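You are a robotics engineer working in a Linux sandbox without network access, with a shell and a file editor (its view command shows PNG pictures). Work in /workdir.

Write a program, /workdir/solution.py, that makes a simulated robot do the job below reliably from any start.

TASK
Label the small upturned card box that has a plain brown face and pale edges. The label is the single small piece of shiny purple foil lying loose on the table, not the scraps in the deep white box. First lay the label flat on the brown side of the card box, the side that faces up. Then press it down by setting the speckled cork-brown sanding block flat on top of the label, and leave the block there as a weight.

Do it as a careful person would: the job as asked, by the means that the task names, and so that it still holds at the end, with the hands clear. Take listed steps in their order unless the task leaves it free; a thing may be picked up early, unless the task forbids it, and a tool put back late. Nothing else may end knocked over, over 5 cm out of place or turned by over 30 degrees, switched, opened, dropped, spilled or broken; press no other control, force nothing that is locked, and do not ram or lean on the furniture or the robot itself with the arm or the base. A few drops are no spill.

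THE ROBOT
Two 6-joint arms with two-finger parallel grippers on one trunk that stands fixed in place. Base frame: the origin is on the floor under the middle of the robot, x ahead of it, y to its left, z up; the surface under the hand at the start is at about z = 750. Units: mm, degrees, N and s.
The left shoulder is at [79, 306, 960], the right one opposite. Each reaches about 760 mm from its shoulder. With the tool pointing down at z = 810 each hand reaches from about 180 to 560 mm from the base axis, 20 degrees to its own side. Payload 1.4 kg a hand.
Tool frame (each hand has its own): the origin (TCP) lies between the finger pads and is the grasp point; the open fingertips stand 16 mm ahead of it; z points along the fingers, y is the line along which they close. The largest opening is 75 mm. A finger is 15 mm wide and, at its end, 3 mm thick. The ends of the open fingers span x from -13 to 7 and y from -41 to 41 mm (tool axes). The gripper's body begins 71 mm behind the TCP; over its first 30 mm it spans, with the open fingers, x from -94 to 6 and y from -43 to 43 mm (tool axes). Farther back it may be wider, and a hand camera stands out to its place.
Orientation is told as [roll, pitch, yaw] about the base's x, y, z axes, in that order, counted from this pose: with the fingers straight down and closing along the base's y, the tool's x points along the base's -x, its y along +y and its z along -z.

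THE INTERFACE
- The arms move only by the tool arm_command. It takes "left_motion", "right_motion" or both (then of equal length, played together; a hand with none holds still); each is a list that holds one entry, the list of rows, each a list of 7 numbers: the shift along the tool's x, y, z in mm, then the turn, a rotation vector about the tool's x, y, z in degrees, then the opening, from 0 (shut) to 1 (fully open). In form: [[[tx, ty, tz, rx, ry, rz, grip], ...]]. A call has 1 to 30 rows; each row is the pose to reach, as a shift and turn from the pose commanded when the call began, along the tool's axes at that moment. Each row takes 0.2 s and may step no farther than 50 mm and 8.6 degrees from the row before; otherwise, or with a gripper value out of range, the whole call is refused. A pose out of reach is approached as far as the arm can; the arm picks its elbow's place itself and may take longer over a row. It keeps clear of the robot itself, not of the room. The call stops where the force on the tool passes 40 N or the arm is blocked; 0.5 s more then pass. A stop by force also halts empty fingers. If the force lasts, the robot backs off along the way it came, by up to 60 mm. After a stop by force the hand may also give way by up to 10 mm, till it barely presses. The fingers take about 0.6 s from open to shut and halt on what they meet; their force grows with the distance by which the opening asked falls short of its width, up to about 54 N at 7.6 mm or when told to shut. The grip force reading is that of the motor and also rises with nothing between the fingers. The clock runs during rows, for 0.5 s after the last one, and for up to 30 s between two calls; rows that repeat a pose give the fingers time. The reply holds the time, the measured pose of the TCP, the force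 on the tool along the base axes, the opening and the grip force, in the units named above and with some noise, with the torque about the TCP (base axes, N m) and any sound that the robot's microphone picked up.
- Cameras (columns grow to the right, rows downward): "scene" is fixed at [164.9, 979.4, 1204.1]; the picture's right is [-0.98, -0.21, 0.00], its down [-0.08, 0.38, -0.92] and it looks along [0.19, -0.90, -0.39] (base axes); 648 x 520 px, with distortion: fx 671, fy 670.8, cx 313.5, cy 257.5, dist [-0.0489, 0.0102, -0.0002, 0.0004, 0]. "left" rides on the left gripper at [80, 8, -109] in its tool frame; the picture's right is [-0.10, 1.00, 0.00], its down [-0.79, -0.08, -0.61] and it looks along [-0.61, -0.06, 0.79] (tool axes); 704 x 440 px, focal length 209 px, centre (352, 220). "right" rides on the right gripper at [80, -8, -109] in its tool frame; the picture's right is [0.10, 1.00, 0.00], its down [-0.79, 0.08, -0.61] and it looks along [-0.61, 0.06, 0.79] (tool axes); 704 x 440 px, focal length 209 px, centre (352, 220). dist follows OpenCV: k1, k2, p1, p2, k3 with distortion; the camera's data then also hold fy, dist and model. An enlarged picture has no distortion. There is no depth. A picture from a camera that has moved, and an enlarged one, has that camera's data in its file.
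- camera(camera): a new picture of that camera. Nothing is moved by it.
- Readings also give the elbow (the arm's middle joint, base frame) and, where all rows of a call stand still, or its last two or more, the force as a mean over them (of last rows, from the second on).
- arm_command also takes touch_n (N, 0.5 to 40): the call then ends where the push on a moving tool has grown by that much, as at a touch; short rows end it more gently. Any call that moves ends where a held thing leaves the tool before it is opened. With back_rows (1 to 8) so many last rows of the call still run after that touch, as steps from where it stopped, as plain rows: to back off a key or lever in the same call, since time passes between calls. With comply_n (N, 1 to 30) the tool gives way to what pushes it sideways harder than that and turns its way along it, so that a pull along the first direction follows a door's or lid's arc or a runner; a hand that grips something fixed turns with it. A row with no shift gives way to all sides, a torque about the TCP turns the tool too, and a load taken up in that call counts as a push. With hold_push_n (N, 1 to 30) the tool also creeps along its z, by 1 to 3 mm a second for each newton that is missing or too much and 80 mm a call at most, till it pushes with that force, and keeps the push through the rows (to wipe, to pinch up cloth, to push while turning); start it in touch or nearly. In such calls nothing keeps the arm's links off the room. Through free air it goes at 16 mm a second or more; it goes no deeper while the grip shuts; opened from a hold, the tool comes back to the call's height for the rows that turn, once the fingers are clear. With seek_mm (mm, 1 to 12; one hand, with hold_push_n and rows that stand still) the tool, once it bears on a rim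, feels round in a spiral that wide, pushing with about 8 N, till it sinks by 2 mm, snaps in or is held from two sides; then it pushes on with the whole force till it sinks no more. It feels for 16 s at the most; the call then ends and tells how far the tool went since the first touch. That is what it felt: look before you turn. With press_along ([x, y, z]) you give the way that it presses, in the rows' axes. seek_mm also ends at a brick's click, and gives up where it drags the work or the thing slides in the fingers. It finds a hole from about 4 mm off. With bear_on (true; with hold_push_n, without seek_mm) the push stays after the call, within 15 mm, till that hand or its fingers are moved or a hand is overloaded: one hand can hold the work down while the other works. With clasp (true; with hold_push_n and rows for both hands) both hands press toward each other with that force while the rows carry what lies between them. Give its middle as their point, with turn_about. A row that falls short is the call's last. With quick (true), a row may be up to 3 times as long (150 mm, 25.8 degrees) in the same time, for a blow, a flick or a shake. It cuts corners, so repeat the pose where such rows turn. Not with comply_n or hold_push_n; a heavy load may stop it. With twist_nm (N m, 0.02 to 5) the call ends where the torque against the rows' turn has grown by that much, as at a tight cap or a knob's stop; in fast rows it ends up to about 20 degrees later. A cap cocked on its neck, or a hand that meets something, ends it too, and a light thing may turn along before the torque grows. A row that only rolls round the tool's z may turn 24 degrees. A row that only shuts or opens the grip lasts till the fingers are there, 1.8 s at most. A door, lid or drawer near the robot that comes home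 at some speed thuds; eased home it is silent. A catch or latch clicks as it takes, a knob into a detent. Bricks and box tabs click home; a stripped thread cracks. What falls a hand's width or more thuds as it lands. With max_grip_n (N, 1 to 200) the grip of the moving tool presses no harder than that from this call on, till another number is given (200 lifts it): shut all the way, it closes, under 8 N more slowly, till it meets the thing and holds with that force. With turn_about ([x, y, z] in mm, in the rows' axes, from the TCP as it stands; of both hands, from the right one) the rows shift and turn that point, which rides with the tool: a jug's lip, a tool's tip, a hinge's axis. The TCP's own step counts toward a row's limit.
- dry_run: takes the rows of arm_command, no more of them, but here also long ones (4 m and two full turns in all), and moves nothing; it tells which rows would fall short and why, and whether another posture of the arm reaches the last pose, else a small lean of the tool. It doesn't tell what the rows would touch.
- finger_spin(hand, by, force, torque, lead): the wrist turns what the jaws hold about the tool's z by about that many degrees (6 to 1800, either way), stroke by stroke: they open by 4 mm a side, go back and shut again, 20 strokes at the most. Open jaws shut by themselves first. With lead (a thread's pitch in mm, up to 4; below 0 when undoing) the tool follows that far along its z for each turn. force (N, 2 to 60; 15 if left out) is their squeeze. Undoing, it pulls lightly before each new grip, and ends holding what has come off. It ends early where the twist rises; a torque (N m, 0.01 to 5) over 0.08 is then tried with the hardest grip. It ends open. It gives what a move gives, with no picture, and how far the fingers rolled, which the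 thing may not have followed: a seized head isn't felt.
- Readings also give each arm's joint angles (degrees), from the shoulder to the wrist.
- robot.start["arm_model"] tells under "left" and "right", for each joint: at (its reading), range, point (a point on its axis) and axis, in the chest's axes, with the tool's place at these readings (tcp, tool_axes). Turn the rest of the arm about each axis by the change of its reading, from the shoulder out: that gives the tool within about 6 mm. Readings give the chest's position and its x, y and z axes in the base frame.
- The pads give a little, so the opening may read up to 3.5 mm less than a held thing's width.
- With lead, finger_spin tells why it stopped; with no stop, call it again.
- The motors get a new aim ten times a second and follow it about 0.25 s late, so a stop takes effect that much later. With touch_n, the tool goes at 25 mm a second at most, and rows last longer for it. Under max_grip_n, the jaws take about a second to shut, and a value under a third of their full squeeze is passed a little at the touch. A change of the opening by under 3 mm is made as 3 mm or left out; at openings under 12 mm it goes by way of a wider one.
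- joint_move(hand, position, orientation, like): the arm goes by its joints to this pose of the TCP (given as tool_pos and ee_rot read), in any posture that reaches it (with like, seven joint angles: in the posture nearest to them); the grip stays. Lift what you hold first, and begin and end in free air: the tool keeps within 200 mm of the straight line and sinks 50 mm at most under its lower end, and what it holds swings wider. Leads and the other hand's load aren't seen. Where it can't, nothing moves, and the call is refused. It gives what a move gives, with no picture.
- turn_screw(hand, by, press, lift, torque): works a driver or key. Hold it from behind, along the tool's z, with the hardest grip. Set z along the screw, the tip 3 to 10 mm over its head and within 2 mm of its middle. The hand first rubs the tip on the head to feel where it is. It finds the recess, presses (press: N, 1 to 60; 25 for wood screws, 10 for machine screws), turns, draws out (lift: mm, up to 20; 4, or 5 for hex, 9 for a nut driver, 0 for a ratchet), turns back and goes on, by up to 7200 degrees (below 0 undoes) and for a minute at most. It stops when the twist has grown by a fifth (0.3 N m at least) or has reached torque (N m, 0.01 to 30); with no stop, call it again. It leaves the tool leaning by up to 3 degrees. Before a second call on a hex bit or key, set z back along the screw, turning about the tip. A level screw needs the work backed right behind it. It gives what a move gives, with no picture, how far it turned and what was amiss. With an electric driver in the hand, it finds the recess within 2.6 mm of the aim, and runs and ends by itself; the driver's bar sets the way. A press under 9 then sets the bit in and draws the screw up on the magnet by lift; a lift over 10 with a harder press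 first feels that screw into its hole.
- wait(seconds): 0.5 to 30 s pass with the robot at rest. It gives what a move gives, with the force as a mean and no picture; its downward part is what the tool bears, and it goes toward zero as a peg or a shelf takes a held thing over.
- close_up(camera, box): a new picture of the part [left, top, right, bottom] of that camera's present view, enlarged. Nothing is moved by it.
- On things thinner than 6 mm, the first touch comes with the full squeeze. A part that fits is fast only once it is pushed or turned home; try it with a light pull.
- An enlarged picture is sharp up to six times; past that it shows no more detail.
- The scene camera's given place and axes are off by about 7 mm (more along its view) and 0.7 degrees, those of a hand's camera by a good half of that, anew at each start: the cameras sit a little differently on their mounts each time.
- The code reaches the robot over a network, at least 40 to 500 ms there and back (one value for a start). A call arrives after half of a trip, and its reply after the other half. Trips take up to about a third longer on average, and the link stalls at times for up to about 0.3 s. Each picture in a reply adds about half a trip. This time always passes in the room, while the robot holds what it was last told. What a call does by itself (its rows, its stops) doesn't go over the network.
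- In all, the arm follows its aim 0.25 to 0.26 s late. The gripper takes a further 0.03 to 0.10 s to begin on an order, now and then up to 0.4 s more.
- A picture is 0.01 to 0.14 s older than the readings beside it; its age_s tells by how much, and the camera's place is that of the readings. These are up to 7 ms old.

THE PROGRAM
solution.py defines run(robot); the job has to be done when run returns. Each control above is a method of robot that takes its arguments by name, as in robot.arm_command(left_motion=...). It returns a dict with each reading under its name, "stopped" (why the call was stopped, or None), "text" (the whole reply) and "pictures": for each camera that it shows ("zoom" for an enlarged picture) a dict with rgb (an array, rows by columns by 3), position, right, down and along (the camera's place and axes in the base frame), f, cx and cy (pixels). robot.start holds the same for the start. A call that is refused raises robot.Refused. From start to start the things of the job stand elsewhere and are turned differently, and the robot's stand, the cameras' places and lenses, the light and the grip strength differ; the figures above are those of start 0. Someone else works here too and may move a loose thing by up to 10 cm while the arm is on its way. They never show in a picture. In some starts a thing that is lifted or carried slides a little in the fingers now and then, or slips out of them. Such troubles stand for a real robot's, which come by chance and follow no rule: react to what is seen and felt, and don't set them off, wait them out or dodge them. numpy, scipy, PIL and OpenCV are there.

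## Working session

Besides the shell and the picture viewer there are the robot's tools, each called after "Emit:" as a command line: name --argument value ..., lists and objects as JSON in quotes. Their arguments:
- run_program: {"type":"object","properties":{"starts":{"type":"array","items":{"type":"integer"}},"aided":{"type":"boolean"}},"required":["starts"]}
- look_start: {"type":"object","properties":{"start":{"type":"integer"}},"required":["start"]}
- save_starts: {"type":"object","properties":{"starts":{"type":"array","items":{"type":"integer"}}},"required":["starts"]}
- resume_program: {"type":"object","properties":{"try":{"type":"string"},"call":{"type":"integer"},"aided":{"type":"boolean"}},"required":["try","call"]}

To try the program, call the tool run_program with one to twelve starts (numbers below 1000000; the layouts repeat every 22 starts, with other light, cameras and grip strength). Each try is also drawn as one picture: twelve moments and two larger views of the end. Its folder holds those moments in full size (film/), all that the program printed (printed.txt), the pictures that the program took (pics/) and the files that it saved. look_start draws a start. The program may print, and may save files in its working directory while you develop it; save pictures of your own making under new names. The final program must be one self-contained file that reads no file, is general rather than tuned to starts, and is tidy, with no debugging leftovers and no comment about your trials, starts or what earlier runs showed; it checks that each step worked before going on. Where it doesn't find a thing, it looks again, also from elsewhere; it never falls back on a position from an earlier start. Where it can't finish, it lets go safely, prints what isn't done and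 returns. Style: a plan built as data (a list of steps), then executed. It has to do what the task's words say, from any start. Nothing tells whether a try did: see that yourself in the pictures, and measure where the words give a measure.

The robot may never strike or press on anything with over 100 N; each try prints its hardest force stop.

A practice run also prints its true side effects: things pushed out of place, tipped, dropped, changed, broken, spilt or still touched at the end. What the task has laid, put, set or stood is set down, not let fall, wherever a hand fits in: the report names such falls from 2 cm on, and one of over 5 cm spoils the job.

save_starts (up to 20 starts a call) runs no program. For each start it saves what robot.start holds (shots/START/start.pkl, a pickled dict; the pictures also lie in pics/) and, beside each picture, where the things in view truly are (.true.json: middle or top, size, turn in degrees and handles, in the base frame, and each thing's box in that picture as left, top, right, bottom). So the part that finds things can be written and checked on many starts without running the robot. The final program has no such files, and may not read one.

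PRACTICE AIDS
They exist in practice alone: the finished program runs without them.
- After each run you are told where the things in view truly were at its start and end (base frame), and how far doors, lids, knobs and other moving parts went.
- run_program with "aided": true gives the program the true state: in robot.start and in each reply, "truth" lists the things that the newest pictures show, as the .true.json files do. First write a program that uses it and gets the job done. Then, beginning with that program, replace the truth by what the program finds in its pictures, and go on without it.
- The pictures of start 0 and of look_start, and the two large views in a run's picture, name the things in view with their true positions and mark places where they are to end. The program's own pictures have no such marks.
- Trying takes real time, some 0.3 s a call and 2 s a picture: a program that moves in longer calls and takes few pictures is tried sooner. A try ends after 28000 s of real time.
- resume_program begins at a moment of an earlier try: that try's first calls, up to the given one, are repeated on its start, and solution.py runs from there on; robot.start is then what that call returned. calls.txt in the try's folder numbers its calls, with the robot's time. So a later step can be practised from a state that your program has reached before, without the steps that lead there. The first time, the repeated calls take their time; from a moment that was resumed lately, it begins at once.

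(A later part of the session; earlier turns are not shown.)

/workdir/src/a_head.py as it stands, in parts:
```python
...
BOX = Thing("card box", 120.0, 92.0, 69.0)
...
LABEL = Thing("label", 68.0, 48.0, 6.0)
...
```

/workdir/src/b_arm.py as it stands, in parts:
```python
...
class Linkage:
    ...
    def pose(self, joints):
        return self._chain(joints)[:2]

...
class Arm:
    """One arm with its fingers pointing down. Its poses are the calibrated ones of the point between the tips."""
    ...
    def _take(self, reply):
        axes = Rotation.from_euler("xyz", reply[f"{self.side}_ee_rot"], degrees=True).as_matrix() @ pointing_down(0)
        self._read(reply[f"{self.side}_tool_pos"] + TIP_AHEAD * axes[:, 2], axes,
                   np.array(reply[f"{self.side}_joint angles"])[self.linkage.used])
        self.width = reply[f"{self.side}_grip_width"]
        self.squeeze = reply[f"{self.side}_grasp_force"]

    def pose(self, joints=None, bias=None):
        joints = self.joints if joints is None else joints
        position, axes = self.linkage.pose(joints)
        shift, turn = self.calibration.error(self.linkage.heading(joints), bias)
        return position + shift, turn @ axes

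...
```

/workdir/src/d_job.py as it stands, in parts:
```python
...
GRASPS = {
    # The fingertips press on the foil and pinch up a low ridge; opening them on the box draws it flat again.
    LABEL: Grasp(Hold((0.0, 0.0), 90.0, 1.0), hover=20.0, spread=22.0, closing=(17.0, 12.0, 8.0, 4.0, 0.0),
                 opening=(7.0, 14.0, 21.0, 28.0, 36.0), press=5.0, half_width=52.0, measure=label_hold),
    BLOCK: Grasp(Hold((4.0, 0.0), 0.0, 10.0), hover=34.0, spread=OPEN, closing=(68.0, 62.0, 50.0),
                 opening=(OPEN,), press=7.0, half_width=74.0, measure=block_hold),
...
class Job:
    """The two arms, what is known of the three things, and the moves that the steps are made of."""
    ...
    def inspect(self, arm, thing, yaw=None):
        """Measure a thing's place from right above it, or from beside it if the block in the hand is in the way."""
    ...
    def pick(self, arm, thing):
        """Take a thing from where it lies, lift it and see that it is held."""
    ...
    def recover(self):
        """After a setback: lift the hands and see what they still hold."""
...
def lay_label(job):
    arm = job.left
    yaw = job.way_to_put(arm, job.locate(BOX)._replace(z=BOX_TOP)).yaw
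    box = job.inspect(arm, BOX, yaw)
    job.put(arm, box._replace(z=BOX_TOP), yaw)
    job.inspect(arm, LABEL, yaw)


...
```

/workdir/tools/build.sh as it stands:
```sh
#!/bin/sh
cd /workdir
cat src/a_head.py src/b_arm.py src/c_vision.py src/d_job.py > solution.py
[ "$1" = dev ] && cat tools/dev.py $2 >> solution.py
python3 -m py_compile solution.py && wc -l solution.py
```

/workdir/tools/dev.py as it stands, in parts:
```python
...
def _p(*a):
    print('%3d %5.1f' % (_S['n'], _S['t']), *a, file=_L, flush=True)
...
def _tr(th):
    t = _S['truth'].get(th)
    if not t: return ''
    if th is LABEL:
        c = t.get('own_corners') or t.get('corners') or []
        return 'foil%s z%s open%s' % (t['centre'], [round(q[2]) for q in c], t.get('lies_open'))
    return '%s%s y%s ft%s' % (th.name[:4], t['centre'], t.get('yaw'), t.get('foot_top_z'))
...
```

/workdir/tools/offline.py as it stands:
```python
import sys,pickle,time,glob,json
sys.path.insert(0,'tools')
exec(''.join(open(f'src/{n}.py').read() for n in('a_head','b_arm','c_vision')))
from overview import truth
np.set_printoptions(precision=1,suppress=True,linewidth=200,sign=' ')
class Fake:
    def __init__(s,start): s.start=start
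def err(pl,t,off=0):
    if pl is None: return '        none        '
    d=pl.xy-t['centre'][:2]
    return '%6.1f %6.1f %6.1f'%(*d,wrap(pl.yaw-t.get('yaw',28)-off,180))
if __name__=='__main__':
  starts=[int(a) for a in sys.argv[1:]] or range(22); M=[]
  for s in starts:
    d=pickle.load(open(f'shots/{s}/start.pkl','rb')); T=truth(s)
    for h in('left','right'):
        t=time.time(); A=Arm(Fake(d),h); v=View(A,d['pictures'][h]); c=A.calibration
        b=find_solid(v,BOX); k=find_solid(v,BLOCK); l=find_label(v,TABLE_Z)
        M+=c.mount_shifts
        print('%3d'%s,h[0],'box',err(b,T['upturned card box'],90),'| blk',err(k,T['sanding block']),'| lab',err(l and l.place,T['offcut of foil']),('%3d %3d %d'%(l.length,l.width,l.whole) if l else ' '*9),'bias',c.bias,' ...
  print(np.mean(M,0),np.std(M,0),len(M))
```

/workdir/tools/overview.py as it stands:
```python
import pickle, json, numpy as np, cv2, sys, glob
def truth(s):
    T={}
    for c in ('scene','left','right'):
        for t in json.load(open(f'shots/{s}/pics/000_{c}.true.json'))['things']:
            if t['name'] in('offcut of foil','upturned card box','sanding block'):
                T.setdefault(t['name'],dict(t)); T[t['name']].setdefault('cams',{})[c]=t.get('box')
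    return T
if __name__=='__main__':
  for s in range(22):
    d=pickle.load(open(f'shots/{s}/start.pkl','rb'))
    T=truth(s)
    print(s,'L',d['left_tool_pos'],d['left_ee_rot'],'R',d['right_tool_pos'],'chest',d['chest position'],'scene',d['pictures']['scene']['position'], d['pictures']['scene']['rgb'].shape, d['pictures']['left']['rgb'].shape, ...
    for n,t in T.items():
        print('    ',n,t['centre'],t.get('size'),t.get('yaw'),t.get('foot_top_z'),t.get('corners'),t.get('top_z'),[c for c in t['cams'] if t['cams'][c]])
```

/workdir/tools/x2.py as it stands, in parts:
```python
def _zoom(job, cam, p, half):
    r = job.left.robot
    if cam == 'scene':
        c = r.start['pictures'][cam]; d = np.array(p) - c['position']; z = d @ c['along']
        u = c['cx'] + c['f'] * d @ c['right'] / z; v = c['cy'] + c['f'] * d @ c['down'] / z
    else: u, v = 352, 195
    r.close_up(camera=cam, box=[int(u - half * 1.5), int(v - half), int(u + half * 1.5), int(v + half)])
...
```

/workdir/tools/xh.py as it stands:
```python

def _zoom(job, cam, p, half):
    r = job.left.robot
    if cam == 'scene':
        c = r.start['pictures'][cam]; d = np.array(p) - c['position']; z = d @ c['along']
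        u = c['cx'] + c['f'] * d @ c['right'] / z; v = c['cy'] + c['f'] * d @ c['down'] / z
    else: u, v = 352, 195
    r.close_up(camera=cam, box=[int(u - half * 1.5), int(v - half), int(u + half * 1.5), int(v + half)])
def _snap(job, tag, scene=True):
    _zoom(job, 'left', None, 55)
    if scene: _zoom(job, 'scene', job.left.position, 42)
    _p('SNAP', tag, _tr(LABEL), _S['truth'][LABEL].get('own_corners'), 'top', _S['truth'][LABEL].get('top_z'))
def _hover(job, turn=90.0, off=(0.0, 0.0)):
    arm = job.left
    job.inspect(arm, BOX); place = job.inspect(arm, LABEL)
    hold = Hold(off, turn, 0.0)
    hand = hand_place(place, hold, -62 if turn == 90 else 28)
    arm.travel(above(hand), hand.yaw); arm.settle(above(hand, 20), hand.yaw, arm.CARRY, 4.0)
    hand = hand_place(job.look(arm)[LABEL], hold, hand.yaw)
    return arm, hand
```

```bash
cd /workdir && cat > tools/pinch.py <<'E'
import sys,pickle
sys.path.insert(0,'tools')
from offline import *
for r in sys.argv[1:]:
    d=pickle.load(open(r+'/dev.pkl','rb')); A=Arm(Fake(d['start']),'left'); log=d['log']
    for i,o in enumerate(log):
        if 'call' in o and 'left_motion' in o['call'][1]:
            rows=o['call'][1]['left_motion'][0]
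            if rows[-1][6]==0 and log[i-1].get('left_grip_width',0)>10:
                v=[v for v in d['views'] if v['n']<i and v['side']=='left'][-1]; A.calibration.__dict__.update(v['cal'])
                out=[]
                for q in (log[i-1],o):
                    A._take(q); p,ax=A.pose(); out.append('roll %5.1f pitch %5.1f M %s F %s'%(np.degrees(ax[2,1]),np.degrees(ax[2,0]),np.round(ax.T@q['left_moment'],2).tolist()[:2],ax.T@q['left_ft_force']))
                print(r[5:],i,*out,'w',o['left_grip_width'],'b',v['cal']['bias'],'t%.1f'%(o['t']-log[i-1]['t']))
E
python3 tools/pinch.py runs/010_start0 runs/011_start{0,3} runs/012_start{0,14,12,4}
```

```text
011_start0 12 roll  -0.2 pitch   0.1 M [-0.02, -0.08] F [  1.4  -3.4 -10.2] roll   0.2 pitch   0.4 M [0.07, -0.09] F [ 0.2 -1.3 -8.8] w 1.1 b [-1.8 -1.5  1.8] t1.7
011_start3 12 roll   0.2 pitch  -0.1 M [0.1, -0.09] F [ 6.7 -2.7 -6. ] roll   0.2 pitch   0.1 M [0.15, 0.04] F [-4.2  2.8 -6.7] w 1.4 b [-2.4  0.9  1.5] t1.6
012_start0 14 roll  -0.2 pitch   0.6 M [0.07, -0.15] F [ 2.1 -2.7 -9.3] roll  -0.2 pitch   0.9 M [-0.02, -0.13] F [ 1.8 -2.8 -9.7] w 1.5 b [-1.8 -1.3  3. ] t7.2
012_start0 41 roll   0.4 pitch   0.3 M [0.03, -0.12] F [ 0.  -3.4 -6. ] roll   0.5 pitch   0.6 M [0.07, -0.07] F [ 0.3 -2.1 -7.1] w 1.5 b [-2.7 -1.6 -0.2] t6.8
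012_start0 62 roll  -0.0 pitch   0.3 M [-0.0, -0.15] F [ 3.2 -2.7 -9.1] roll   0.2 pitch   0.7 M [0.04, -0.11] F [ 2.2 -0.5 -8.4] w 1.5 b [-1.8 -1.4  2. ] t2.5
012_start14 14 roll   0.0 pitch   0.0 M [0.07, -0.09] F [-0.4 -0.  -7.3] roll   0.2 pitch   0.2 M [-0.02, -0.07] F [ 2.  -1.4 -7.4] w 0.0 b [-0.7 -2.5  4.2] t3.0
012_start14 30 roll  -0.1 pitch  -0.1 M [0.07, -0.09] F [ 0.8 -1.5 -6.4] roll   0.0 pitch  -0.1 M [0.06, -0.08] F [ 0.5 -2.  -6.7] w 1.6 b [-1.  -2.6  3.1] t3.1
012_start14 44 roll  -0.5 pitch  -0.1 M [0.01, -0.02] F [-1.4 -1.2 -5.2] roll  -0.6 pitch  -0.2 M [0.03, -0.06] F [-0.7 -0.1 -3.8] w 0.0 b [-1.1 -3.   2.8] t2.2
012_start12 14 roll  -0.0 pitch   0.0 M [0.03, -0.05] F [ 1.3 -0.4 -7.2] roll  -0.6 pitch   0.0 M [0.0, -0.12] F [ 2.8 -1.5 -7.8] w 0.0 b [ 0.6 -2.1  1.5] t2.0
012_start12 28 roll  -0.0 pitch   0.3 M [-0.03, -0.04] F [ 1.4 -1.1 -6.3] roll  -0.3 pitch   0.1 M [-0.03, -0.07] F [ 0.5 -0.7 -6.1] w 0.0 b [ 0.5 -2.3  1.5] t2.2
012_start12 42 roll  -0.0 pitch   0.3 M [0.03, -0.02] F [-2.4  0.1 -7.5] roll  -0.3 pitch  -0.0 M [-0.06, -0.02] F [-2.4 -0.1 -6.4] w 1.4 b [ 0.9 -2.6  1.4] t3.0
012_start4 16 roll  -0.2 pitch  -0.0 M [-0.02, -0.0] F [-4.6 -0.  -4.4] roll  -0.1 pitch  -0.0 M [0.02, 0.06] F [-3.2  0.5 -4.3] w 1.6 b [ 2.2  0.8  2. ] t2.2
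012_start4 41 roll   0.2 pitch  -0.1 M [0.11, -0.0] F [-2.3  1.2 -9.8] roll   0.2 pitch   0.0 M [-0.01, 0.06] F [-2.   1.  -9.6] w 1.6 b [ 1.8  1.   1.2] t3.1
012_start4 61 roll  -0.1 pitch   0.3 M [-0.02, 0.01] F [ 2.  -0.7 -5.6] roll  -0.0 pitch   0.1 M [-0.02, -0.03] F [ 2.1 -1.6 -5.2] w 0.0 b [ 1.6  0.9  1.2] t2.7
```

```bash
cd /workdir && cat tools/xh.py - > tools/x2.py <<'E'
def _run(robot):
    job = Job(robot); arm = job.left; job.inspect(arm, BOX)
    GRASPS[LABEL] = GRASPS[LABEL]._replace(press=13.0)
    g = Arm.grip
    def grip(a, *o):
        if len(o) > 2:
            _zoom(job, 'left', None, 55); g(a, *o[:2]); _zoom(job, 'left', None, 55); g(a, *o[2:]); _zoom(job, 'left', None, 55)
        else: g(a, *o)
    Arm.grip = grip
    for c in range(2):
        try:
            job.pick(arm, LABEL); lay_label(job)
            _p('##### laid', _tr(LABEL))
        except Setback as e: _p('!!!!!', e); job.recover()
E
tools/build.sh dev tools/x2.py
```

```text
1120 solution.py
```

Emit:
run_program --starts '[12,14,7]' --aided true

```text
start 12: the program ran to its end; ended at 56 s after 38 calls; force stops 0; side effects: none; picture: runs/013_start12/film.png
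truly, at the start (base frame, mm): offcut of foil middle [275.0, 55.0, 754.0], its own corners [[233.0, 61.0, 761.0], [256.0, 19.0, 754.0], [317.0, 50.0, 756.0], [292.0, 91.0, 760.0]], 100% lying open; upturned card box middle [264.0, 207.0, 784.0], turned 153.0 degrees; sanding block middle [400.0, -86.0, 765.0], turned 89.0 degrees; swivel lid middle [447.0, 193.0, 780.0], turned to 128.7 degrees (shut 0.0, open 135.0); wooden pot middle [448.0, 128.0, 761.0], turned -80.0 degrees; wooden box middle [450.0, 105.0, 763.0], turned -86.0 degrees; wooden pot middle [390.0, 38.0, 758.0], turned -50.0 degrees; wrapped parcel middle [635.0, 177.0, 834.0], turned -89.0 degrees; wooden box middle [269.0, 480.0, 846.0], turned 159.0 degrees; wrapped parcel middle [632.0, 176.0, 801.0], turned -90.0 degrees; free end of the tape middle [233.0, -328.0, 828.0], slid to 0.0 (shut 0.0, open 45.0); wrapped parcel middle [635.0, 281.0, 834.0], turned -89.0 degrees; swivel lid middle [273.0, 496.0, 851.0], turned to -0.0 degrees (shut 0.0, open 135.0); swivel lid middle [397.0, 506.0, 866.0], turned to -0.0 degrees (shut 0.0, open 135.0); wooden box middle [397.0, 506.0, 849.0], turned -157.0 degrees; wrapped parcel middle [633.0, 281.0, 801.0], turned -89.0 degrees
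truly, at the end (base frame, mm): offcut of foil middle [268.0, 80.0, 756.0], its own corners [[287.0, 95.0, 772.0], [260.0, 98.0, 750.0], [236.0, 63.0, 761.0], [283.0, 52.0, 765.0]], 61% lying open; upturned card box middle [264.0, 207.0, 784.0], turned 153.0 degrees; sanding block middle [400.0, -86.0, 765.0], turned 89.0 degrees; free end of the tape middle [233.0, -328.0, 828.0], slid to 0.0 (shut 0.0, open 45.0); wooden pot middle [390.0, 38.0, 758.0], turned -50.0 degrees; tape roll middle [317.0, -326.0, 808.0], turned to 0.0 degrees (shut 0.0, open 360.0); ball of spoilt foil middle [449.0, -406.0, 910.0], turned 98.0 degrees; wooden box middle [450.0, 105.0, 763.0], turned -86.0 degrees; red tape dispenser middle [305.0, -326.0, 798.0], turned -89.0 degrees; wooden pot middle [448.0, 128.0, 761.0], turned -80.0 degrees; small patterned box middle [282.0, -397.0, 758.0], turned -92.0 degrees; swivel lid middle [447.0, 193.0, 780.0], turned to 128.7 degrees (shut 0.0, open 135.0); offcut of foil middle [461.0, -466.0, 933.0], its own corners [[422.0, -427.0, 920.0], [449.0, -521.0, 932.0], [502.0, -505.0, 946.0], [476.0, -413.0, 927.0]], 100% lying open; red gift box lid middle [286.0, -516.0, 783.0], turned -93.0 degrees; ball of spoilt foil middle [466.0, -543.0, 910.0], turned 67.0 degrees; wooden pot lid middle [507.0, -138.0, 782.0], turned -108.0 degrees
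truly, parts that move: swivel lid turns from 0 (shut) to 135 (open) degrees: 128.7 at the start, 128.7 to 128.7 on the way, 128.7 at the end; free end of the tape slides from 0 (shut) to 45 (open) mm: 0 at the start, 0 to 0 on the way, 0 at the end; swivel lid turns from 0 (shut) to 135 (open) degrees: -0 at the start, -0 to -0 on the way, -0 at the end; swivel lid turns from 0 (shut) to 135 (open) degrees: -0 at the start, -0 to -0 on the way, -0 at the end; tape roll turns from 0 (shut) to 360 (open) degrees: 0 at the start, 0 to 0 on the way, 0 at the end; swivel lid turns from 0 (shut) to 135 (open) degrees: 128.7 at the start, 128.7 to 128.7 on the way, 128.7 at the end

start 14: the program ran to its end; ended at 114 s after 66 calls; force stops 0; side effects: none; picture: runs/013_start14/film.png
truly, at the start (base frame, mm): offcut of foil middle [375.0, 155.0, 754.0], its own corners [[333.0, 161.0, 761.0], [356.0, 119.0, 754.0], [417.0, 150.0, 756.0], [392.0, 191.0, 760.0]], 100% lying open; upturned card box middle [335.0, 264.0, 784.0], turned 93.0 degrees; sanding block middle [349.0, -8.0, 765.0], turned -86.0 degrees; free end of the tape middle [333.0, -228.0, 828.0], slid to 0.0 (shut 0.0, open 45.0); tape roll middle [417.0, -226.0, 808.0], turned to 0.0 degrees (shut 0.0, open 360.0); red tape dispenser middle [405.0, -226.0, 798.0], turned -89.0 degrees; wooden pot middle [490.0, 138.0, 758.0], turned -50.0 degrees; swivel lid middle [548.0, 293.0, 780.0], turned to 128.7 degrees (shut 0.0, open 135.0); wooden pot middle [548.0, 228.0, 761.0], turned -80.0 degrees; small patterned box middle [382.0, -297.0, 758.0], turned -92.0 degrees; wooden box middle [550.0, 205.0, 763.0], turned -86.0 degrees; wooden box middle [369.0, 580.0, 846.0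], turned 159.0 degrees; swivel lid middle [373.0, 596.0, 851.0], turned to -0.0 degrees (shut 0.0, open 135.0); wooden pot middle [636.0, -50.0, 783.0], turned 123.0 degrees; swivel lid middle [306.0, 612.0, 810.0], turned to -0.0 degrees (shut 0.0, open 135.0); ball of spoilt foil middle [549.0, -306.0, 910.0], turned 98.0 degrees
truly, at the end (base frame, mm): offcut of foil middle [402.0, 285.0, 823.0], its own corners [[394.0, 307.0, 829.0], [374.0, 265.0, 828.0], [427.0, 268.0, 833.0], [428.0, 305.0, 830.0]], 73% lying open; upturned card box middle [406.0, 291.0, 784.0], turned 95.0 degrees; sanding block middle [349.0, -8.0, 765.0], turned -86.0 degrees; swivel lid middle [548.0, 293.0, 780.0], turned to 128.7 degrees (shut 0.0, open 135.0); free end of the tape middle [333.0, -228.0, 828.0], slid to 0.0 (shut 0.0, open 45.0); wooden pot middle [548.0, 228.0, 761.0], turned -80.0 degrees; wooden box middle [550.0, 205.0, 763.0], turned -86.0 degrees; wooden pot middle [490.0, 138.0, 758.0], turned -50.0 degrees; red gift box lid middle [386.0, -416.0, 783.0], turned -93.0 degrees; tape roll middle [417.0, -226.0, 808.0], turned to 0.0 degrees (shut 0.0, open 360.0); small patterned box middle [382.0, -297.0, 758.0], turned -92.0 degrees; red tape dispenser middle [405.0, -226.0, 798.0], turned -89.0 degrees; ball of spoilt foil middle [549.0, -306.0, 910.0], turned 98.0 degrees; offcut of foil middle [561.0, -366.0, 933.0], its own corners [[522.0, -327.0, 920.0], [549.0, -421.0, 932.0], [602.0, -405.0, 946.0], [576.0, -313.0, 927.0]], 100% lying open; wrapped parcel middle [735.0, 277.0, 834.0], turned -89.0 degrees; wrapped parcel middle [733.0, 276.0, 801.0], turned -90.0 degrees
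truly, parts that move: free end of the tape slides from 0 (shut) to 45 (open) mm: 0 at the start, 0 to 0 on the way, 0 at the end; tape roll turns from 0 (shut) to 360 (open) degrees: 0 at the start, 0 to 0 on the way, 0 at the end; swivel lid turns from 0 (shut) to 135 (open) degrees: 128.7 at the start, 128.7 to 128.7 on the way, 128.7 at the end; swivel lid turns from 0 (shut) to 135 (open) degrees: -0 at the start, -0 to -0 on the way, -0 at the end; swivel lid turns from 0 (shut) to 135 (open) degrees: -0 at the start, -0 to -0 on the way, -0 at the end; swivel lid turns from 0 (shut) to 135 (open) degrees: 128.7 at the start, 128.7 to 128.7 on the way, 128.7 at the end

start 7: the program ran to its end; ended at 116 s after 69 calls; force stops 0; side effects: none; picture: runs/013_start7/film.png
truly, at the start (base frame, mm): offcut of foil middle [325.0, 205.0, 754.0], its own corners [[283.0, 211.0, 761.0], [306.0, 169.0, 754.0], [367.0, 200.0, 756.0], [342.0, 241.0, 760.0]], 100% lying open; upturned card box middle [301.0, 296.0, 784.0], turned -75.0 degrees; sanding block middle [433.0, 61.0, 765.0], turned -20.0 degrees; wooden box middle [319.0, 630.0, 846.0], turned 159.0 degrees; swivel lid middle [323.0, 646.0, 851.0], turned to -0.0 degrees (shut 0.0, open 135.0); free end of the tape middle [283.0, -178.0, 828.0], slid to 0.0 (shut 0.0, open 45.0); tape roll middle [367.0, -176.0, 808.0], turned to 0.0 degrees (shut 0.0, open 360.0); swivel lid middle [256.0, 662.0, 810.0], turned to -0.0 degrees (shut 0.0, open 135.0); wooden box middle [360.0, 677.0, 823.0], turned -70.0 degrees; swivel lid middle [447.0, 656.0, 866.0], turned to -0.0 degrees (shut 0.0, open 135.0); red tape dispenser middle [355.0, -176.0, 798.0], turned -89.0 degrees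; wooden box middle [257.0, 678.0, 809.0], turned 169.0 degrees; wooden box middle [447.0, 656.0, 849.0], turned -157.0 degrees; swivel lid middle [258.0, 696.0, 809.0], turned to 0.0 degrees (shut 0.0, open 135.0); swivel lid middle [498.0, 343.0, 780.0], turned to 128.7 degrees (shut 0.0, open 135.0); swivel lid middle [290.0, 721.0, 827.0], turned to -0.0 degrees (shut 0.0, open 135.0)
truly, at the end (base frame, mm): offcut of foil middle [287.0, 290.0, 823.0], its own corners [[271.0, 303.0, 833.0], [270.0, 265.0, 829.0], [311.0, 277.0, 832.0], [311.0, 316.0, 821.0]], 65% lying open; upturned card box middle [302.0, 297.0, 784.0], turned -75.0 degrees; sanding block middle [433.0, 61.0, 765.0], turned -20.0 degrees; red gift box lid middle [336.0, -366.0, 783.0], turned -93.0 degrees; free end of the tape middle [283.0, -178.0, 828.0], slid to 0.0 (shut 0.0, open 45.0); wooden pot middle [440.0, 188.0, 758.0], turned -50.0 degrees; swivel lid middle [498.0, 343.0, 780.0], turned to 128.7 degrees (shut 0.0, open 135.0); wooden pot middle [498.0, 278.0, 761.0], turned -80.0 degrees; wooden box middle [500.0, 255.0, 763.0], turned -86.0 degrees; small patterned box middle [332.0, -247.0, 758.0], turned -92.0 degrees; offcut of foil middle [511.0, -316.0, 933.0], its own corners [[472.0, -277.0, 920.0], [499.0, -371.0, 932.0], [552.0, -355.0, 946.0], [526.0, -263.0, 927.0]], 100% lying open; tape roll middle [367.0, -176.0, 808.0], turned to 0.0 degrees (shut 0.0, open 360.0); ball of spoilt foil middle [499.0, -256.0, 910.0], turned 98.0 degrees; red tape dispenser middle [355.0, -176.0, 798.0], turned -89.0 degrees; ball of spoilt foil middle [548.0, -243.0, 910.0], turned 51.0 degrees; lattice lid middle [365.0, -568.0, 784.0], turned to -0.0 degrees (shut 0.0, open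 100.0)
truly, parts that move: swivel lid turns from 0 (shut) to 135 (open) degrees: -0 at the start, -0 to -0 on the way, -0 at the end; free end of the tape slides from 0 (shut) to 45 (open) mm: 0 at the start, 0 to 0 on the way, 0 at the end; tape roll turns from 0 (shut) to 360 (open) degrees: 0 at the start, 0 to 0 on the way, 0 at the end; swivel lid turns from 0 (shut) to 135 (open) degrees: -0 at the start, -0 to -0 on the way, -0 at the end; swivel lid turns from 0 (shut) to 135 (open) degrees: -0 at the start, -0 to -0 on the way, -0 at the end; swivel lid turns from 0 (shut) to 135 (open) degrees: 0 at the start, 0 to 0 on the way, 0 at the end; swivel lid turns from 0 (shut) to 135 (open) degrees: 128.7 at the start, 128.7 to 128.7 on the way, 128.7 at the end; swivel lid turns from 0 (shut) to 135 (open) degrees: -0 at the start, -0 to -0 on the way, -0 at the end
```

```bash
cd /workdir; ls; ls runs; wc -l src/*.py; cat src/a_head.py src/b_arm.py
```

```text
__pycache__
pics
runs
shots
solution.py
src
start0
tools
view
003_start0
004_start6
005_start14
006_start6
007_start16
007_start3
007_start5
008_start0
009_start0
010_start0
011_start0
011_start3
012_start0
012_start12
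012_start14
012_start4
013_start12
013_start14
013_start7
  124 src/a_head.py
  262 src/b_arm.py
  299 src/c_vision.py
  328 src/d_job.py
 1013 total
"""Label the upturned card box with the purple foil and weigh the label down with the sanding block.

The left hand does the job. The right hand only brings a thing nearer if the left cannot reach it.
Lengths are in mm and angles in degrees, in the base frame unless said otherwise.
"""
from collections import namedtuple

import cv2
import numpy as np
from scipy.spatial.transform import Rotation

Thing = namedtuple("Thing", "name length width height")
Place = namedtuple("Place", "xy yaw z")  # middle, direction of the long side, height of what it lies on
Hold = namedtuple("Hold", "offset turn below")  # a thing's place as seen from the fingertips that hold it

BOX = Thing("card box", 120.0, 92.0, 69.0)
BLOCK = Thing("sanding block", 110.0, 62.0, 30.0)
LABEL = Thing("label", 68.0, 48.0, 6.0)
PALE_EDGE = 2.0  # width of the rim round the box's brown face

TABLE_Z = 750.0
BOX_TOP = TABLE_Z + BOX.height
TRAVEL_Z = BOX_TOP + 45.0
WORK_AREA = np.array([[130.0, -420.0], [670.0, 660.0]])

OPEN = 75.0
TIP_AHEAD = 16.0  # from the TCP to the ends of the fingers


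class Setback(Exception):
    """A step did not have the effect that it should have had."""


# ---------------------------------------------------------------- geometry

def rotation(vector):
    return Rotation.from_rotvec(vector, degrees=True).as_matrix()


def rotation_vector(matrix):
    return Rotation.from_matrix(matrix).as_rotvec(degrees=True)


def spin(angle):
    return rotation([0.0, 0.0, angle])


def pointing_down(yaw, pitch=0.0):
    """Tool axes. The camera looks along `yaw`; a pitch swings the fingers that way, about their closing line."""
    return spin(yaw) @ rotation([0.0, -pitch, 0.0]) @ np.diag([-1.0, 1.0, -1.0])


def axes_of(picture):
    return Rotation.from_matrix(np.column_stack([picture[key] for key in ("right", "down", "along")])).as_matrix()


def direction(angle):
    return np.array([np.cos(np.radians(angle)), np.sin(np.radians(angle))])


def bearing(vector):
    return np.degrees(np.arctan2(vector[1], vector[0]))


def wrap(angle, period=360.0):
    return (angle + period / 2) % period - period / 2


def distance(a, b):
    return float(np.linalg.norm(np.subtract(a, b)))


def rectangle(place, length, width, height=0.0):
    """Corners of a level rectangle that lies `height` above a place."""
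    along, across = direction(place.yaw) * length / 2, direction(place.yaw + 90) * width / 2
    return np.array([[*(place.xy + i * along + j * across), place.z + height]
                     for i, j in ((1, 1), (-1, 1), (-1, -1), (1, -1))])


def cuboid(thing, place):
    return np.vstack([rectangle(place, thing.length, thing.width, h) for h in (thing.height, 0.0)])


def offset_in(place, xy):
    """Points as seen from a place: along and across its long side."""
    return (np.asarray(xy) - place.xy) @ spin(place.yaw)[:2, :2]


def moved(place, offset, turn=0.0):
    """The place that lies at this offset from another, in the other's own axes."""
    return Place(place.xy + spin(place.yaw)[:2, :2] @ offset, place.yaw + turn, place.z)


def held_place(hand, hold):
    return moved(hand, hold.offset, hold.turn)._replace(z=hand.z - hold.below)


def hand_place(place, hold, near_yaw):
    """Where the fingertips are when they hold a thing at this place; of the two yaws, the nearer one."""
    yaw = near_yaw + wrap(place.yaw - hold.turn - near_yaw, 180)
    return moved(Place(place.xy, yaw, place.z + hold.below), np.negative(hold.offset))


def above(place, height=0.0):
    return np.array([*place.xy, place.z + height])


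def hull(points):
    return points[cv2.convexHull(points.astype(np.float32), returnPoints=False)[:, 0]]


def beyond(polygon, points):
    """Signed distance of each point from each side of a convex polygon, positive outside."""
    sides = np.roll(polygon, -1, axis=0) - polygon
    normals = sides[:, ::-1] * [1, -1] / np.linalg.norm(sides, axis=1)[:, None]
    normals *= np.sign(((polygon - polygon.mean(axis=0)) * normals).sum(axis=1))[:, None]
    return points @ normals.T - (polygon * normals).sum(axis=1)


def gap(one, other):
    """Room between two convex polygons; negative where they overlap."""
    return max(beyond(one, other).min(axis=0).max(), beyond(other, one).min(axis=0).max())


# ---------------------------------------------------------------- arms

class Linkage:
    """Forward and inverse kinematics of one arm, up to the point between its fingertips."""

    MARGIN = np.array([3.0, 3.0, 18.0, 2.0, 3.0, 4.0])  # kept from each joint's ends

    def __init__(self, model, chest):
        self.used = [i for i, (low, high) in enumerate(model["range"]) if high > low]
        self.home = np.array(model["at"])[self.used]
        self.range = np.array(model["range"])[self.used]
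        self.points = np.array(model["point"])[self.used] + chest
        axes = np.array(model["axis"])[self.used]
        self.axes = axes / np.linalg.norm(axes, axis=1)[:, None]
        self.tool = Rotation.from_matrix(np.transpose(model["tool_axes"])).as_matrix()
        self.tip = np.array(model["tcp"]) + chest + TIP_AHEAD * self.tool[:, 2]
        self.foot = self.points[0, :2]

    def _chain(self, joints):
        turn, shift, axes, points = np.eye(3), np.zeros(3), [], []
        for axis, point, own in zip(self.axes, self.points, rotation(self.axes * (joints - self.home)[:, None])):
            axes.append(turn @ axis)
            points.append(turn @ point + shift)
            turn, shift = turn @ own, shift + turn @ (point - own @ point)
        return turn @ self.tip + shift, turn @ self.tool, np.array(axes), np.array(points)

    def pose(self, joints):
        return self._chain(joints)[:2]

    def heading(self, joints):
        """Bearing of the upright plane in which the arm bends."""
        return joints[0] * self.axes[0, 2]

    def solve(self, position, axes, seed):
        """Joint angles for a pose, or None if the arm has none."""
        joints = np.array(seed, float)
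        for _ in range(40):
            at, facing, joint_axes, points = self._chain(joints)
            error = np.r_[position - at, rotation_vector(axes @ facing.T)]
            if np.abs(error).max() < 1e-3:
                return wrap(joints)
            jacobian = np.vstack([np.radians(np.cross(joint_axes, at - points)).T, joint_axes.T])
            step = np.linalg.lstsq(jacobian, error, rcond=None)[0]
            joints += step * min(1.0, 25.0 / np.abs(step).max())
        return None

    def allows(self, joints):
        return joints is not None and bool(
            (joints > self.range[:, 0] + self.MARGIN).all() and (joints < self.range[:, 1] - self.MARGIN).all())


class Calibration:
    """How a hand and its camera truly lie against the readings, learnt from the hand's own pictures."""

    DRIFT = np.diag([0.3, 0.3, 1.2]) ** 2  # change of the bias from one picture to the next

    def __init__(self, picture, position, axes):
        self.bias = np.zeros(3)  # lean about the arm's heading, lean across it, height
        self.spread = np.diag([3.0, 3.5, 5.0]) ** 2
        self.twist, self.twist_spread = 0.0, 4.0 ** 2  # turn about the vertical
        self.sightings = {}
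        self.nominal_mount = axes.T @ (picture["position"] - position)
        self.mount_shifts = []
        self.camera_axes = axes.T @ axes_of(picture)

    @property
    def mount(self):
        return self.nominal_mount + (np.median(self.mount_shifts, axis=0) if self.mount_shifts else 0.0)

    @property
    def knows_lean(self):
        return max(self.spread[0, 0], self.spread[1, 1]) < 0.7 ** 2

    def error(self, heading, bias=None):
        """Shift, and turn about the fingertips, that lead from a read pose to the true one."""
        bias = self.bias if bias is None else bias
        return np.array([0.0, 0.0, bias[2]]), spin(self.twist) @ rotation(spin(heading) @ [bias[0], bias[1], 0.0])

    def learn_height(self, read_z, true_z):
        gain = self.spread[:, 2] / (self.spread[2, 2] + self.DRIFT[2, 2])
        self.bias = self.bias + gain * (true_z - read_z - self.bias[2])
        self.spread = self.spread - np.outer(gain, self.spread[2])
        self.bias[2] = true_z - read_z

    def learn_twist(self, thing, hand_xy, place):
        """A thing that stays put must seem to move against the hand; any angle between the two is the twist."""
        seen = spin(-self.twist)[:2, :2] @ (place.xy - hand_xy)
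        now = hand_xy, seen, place.yaw - self.twist
        before = self.sightings.setdefault(thing, now)
        moved, seemed = hand_xy - before[0], before[1] - seen
        span = np.linalg.norm(moved)
        if span < 50 and abs(np.linalg.norm(seemed) - span) < 8:
            return
        self.sightings[thing] = now
        if abs(np.linalg.norm(seemed) - span) < 5 + 0.04 * span and abs(wrap(now[2] - before[2], 180)) < 3:
            noise = np.degrees(4.0 / span) ** 2 + 1.0
            surprise = wrap(bearing(moved) - bearing(seemed) - self.twist)
            if surprise ** 2 < 9 * (self.twist_spread + noise):
                gain = self.twist_spread / (self.twist_spread + noise)
                self.twist += gain * surprise
                self.twist_spread *= 1 - gain


class Arm:
    """One arm with its fingers pointing down. Its poses are the calibrated ones of the point between the tips."""

    FAST, CARRY, SLOW, CREEP = 36.0, 22.0, 10.0, 5.0  # largest step of a row
    FRICTION = np.array([0.2, 0.7, 0.42, 0.32, 0.15, 0.32])  # how far a joint trails its aim
    SAG = np.array([0.0, -0.1, 0.1, -0.1, 0.0, -0.05])

    def __init__(self, robot, side):
        self.robot, self.side = robot, side
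        self.linkage = Linkage(robot.start["arm_model"][side], np.array(robot.start["chest position"]))
        self._take(robot.start)
        self.aim = self.joints.copy()
        self.opening, self.pitch = OPEN, 0.0
        self.load, self.hold = None, None
        self.white = None
        self.calibration = Calibration(robot.start["pictures"][side], *self.linkage.pose(self.joints))

    def _read(self, position, axes, coarse):
        fine = self.linkage.solve(position, axes, coarse)
        self.joints = coarse if fine is None else fine

    def _take(self, reply):
        axes = Rotation.from_euler("xyz", reply[f"{self.side}_ee_rot"], degrees=True).as_matrix() @ pointing_down(0)
        self._read(reply[f"{self.side}_tool_pos"] + TIP_AHEAD * axes[:, 2], axes,
                   np.array(reply[f"{self.side}_joint angles"])[self.linkage.used])
        self.width = reply[f"{self.side}_grip_width"]
        self.squeeze = reply[f"{self.side}_grasp_force"]

    def pose(self, joints=None, bias=None):
        joints = self.joints if joints is None else joints
        position, axes = self.linkage.pose(joints)
        shift, turn = self.calibration.error(self.linkage.heading(joints), bias)
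        return position + shift, turn @ axes

    @property
    def position(self):
        return self.pose()[0]

    @property
    def yaw(self):
        position, axes = self.pose()
        return self._unwound(position, bearing(axes[:, 1]) - 90)

    @property
    def place(self):
        return Place(self.position[:2], self.yaw, self.position[2])

    def heading(self, position):
        return bearing(position[:2] - self.linkage.foot)

    def _unwound(self, position, yaw):
        """The yaw as the wrist reaches it, counted on from the arm's heading."""
        return self.heading(position) + wrap(yaw - self.heading(position))

    def _solve(self, position, axes, seed):
        for _ in range(2):
            if seed is not None:
                shift, turn = self.calibration.error(self.linkage.heading(seed))
                seed = self.linkage.solve(position - shift, turn.T @ axes, seed)
        return seed

    def reaches(self, position, yaw, pitch=None):
        axes = pointing_down(yaw, self.pitch if pitch is None else pitch)
        return self.linkage.allows(self._solve(np.array(position, float), axes, self.linkage.home))

    def within_reach(self, position, yaw):
        """The position, drawn in toward the arm's foot as far as it has to be."""
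        inward = np.r_[-direction(self.heading(np.array(position))), 0.0]
        for back in np.arange(0.0, 300.0, 10.0):
            if self.reaches(position + back * inward, yaw):
                return position + back * inward
        raise Setback(f"the {self.side} arm cannot get near {np.round(position)}")

    def _play(self, aims, openings):
        """Send joint aims as rows of tool poses."""
        for first in range(0, len(aims), 30):
            position, axes = self.linkage.pose(self.aim)
            rows = []
            for aim, opening in zip(aims[first:first + 30], openings[first:first + 30]):
                to, facing = self.linkage.pose(aim)
                shift = to - position - TIP_AHEAD * (facing - axes)[:, 2]
                rows.append(np.r_[axes.T @ shift, rotation_vector(axes.T @ facing), opening / OPEN].tolist())
            reply = self.robot.arm_command(**{f"{self.side}_motion": [rows]})
            self._take(reply)
            self.aim, self.opening = aim, opening
            if reply["stopped"]:
                self.aim = self.joints.copy()
                raise Setback(f"the {self.side} arm was stopped: {reply['stopped']}")

    def move(self, position, yaw=None, pace=FAST):
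        """Go in a straight line, leading each joint by as much as its friction makes it trail."""
        goal, (start, axes), start_yaw = np.array(position, float), self.pose(), self.yaw
        turn = 0.0 if yaw is None else self._unwound(goal, yaw) - start_yaw
        lean = rotation_vector(axes @ pointing_down(start_yaw, self.pitch).T)
        swing = abs(turn) + np.linalg.norm(lean)
        count = int(np.ceil(1.5 * max(distance(start, goal) / pace, swing / min(6.5, pace / 4), 1.0)))
        lead = np.clip(self.aim - self.joints - self.SAG, -1.6 * self.FRICTION, 1.6 * self.FRICTION)
        joints, anchor, aims = self.joints, self.joints, []
        for share in np.linspace(0, 1, count + 1)[1:]:
            share = share * share * (3 - 2 * share)
            facing = rotation((1 - share) * lean) @ pointing_down(start_yaw + share * turn, self.pitch)
            joints = self._solve(start + share * (goal - start), facing, joints)
            if joints is None:
                raise Setback(f"the {self.side} arm cannot reach {np.round(goal)}")
            way = np.sign(joints - anchor) * (np.abs(joints - anchor) > 0.06)
            lead = np.where(way != 0, way * np.maximum(self.FRICTION, way * lead * (count < 5)), lead)
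            anchor = np.where(way != 0, joints, anchor)
            aims.append(joints + self.SAG + lead)
        self._play(aims + aims[-1:], [self.opening] * (count + 1))

    def rise(self):
        """Go up to where the hand and its load pass over the box."""
        here = self.place
        if here.z < TRAVEL_Z - 6:
            self.move(self.within_reach([*here.xy, TRAVEL_Z], here.yaw), pace=self.CARRY)

    def travel(self, position, yaw, pitch=None):
        """Rise, then go as near as the arm can to a position at the height of travel or over it."""
        self.rise()
        self.pitch = self.pitch if pitch is None else pitch
        goal = self.within_reach([*position[:2], max(position[2], TRAVEL_Z)], yaw)
        self.move(goal, yaw, self.FAST if self.load is None else self.CARRY)

    def settle(self, position, yaw, pace=SLOW):
        """Move, then correct if the readings are well off."""
        self.move(position, yaw, pace)
        for _ in range(2):
            if distance(self.position, position) > 4:
                self.move(position, yaw, self.SLOW)

    def touch_down(self, hand, press, search=10.0):
        """Sink until the tips stay `press` mm above their aim; tell whether that came near the expected height."""
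        for depth in np.arange(press, press + search, 2.5):
            self.move(above(hand, -depth), hand.yaw, self.CREEP)
            if self.position[2] - (hand.z - depth) > press:
                return self.position[2] < hand.z + search
        return False

    def ease(self):
        """Take the push off what the tool bears on, and stay."""
        lead = np.clip(self.aim - self.joints - self.SAG, -self.FRICTION, self.FRICTION)
        self._play([self.joints + self.SAG + lead], [self.opening])

    def grip(self, *openings):
        """Take the fingers through these openings, one after the other."""
        self._play([self.aim] * (len(openings) + 1), [*openings, openings[-1]])

    def let_go(self, *openings):
        self.grip(*openings)
        self.load, self.hold = None, None

    def look(self):
        """A picture of the hand's camera, whose place also tells where the arm has come to rest."""
        picture = self.robot.camera(camera=self.side)["pictures"][self.side]
        axes = axes_of(picture) @ self.calibration.camera_axes.T
        self._read(picture["position"] - axes @ self.calibration.nominal_mount, axes, self.joints)
        return View(self, picture)
```

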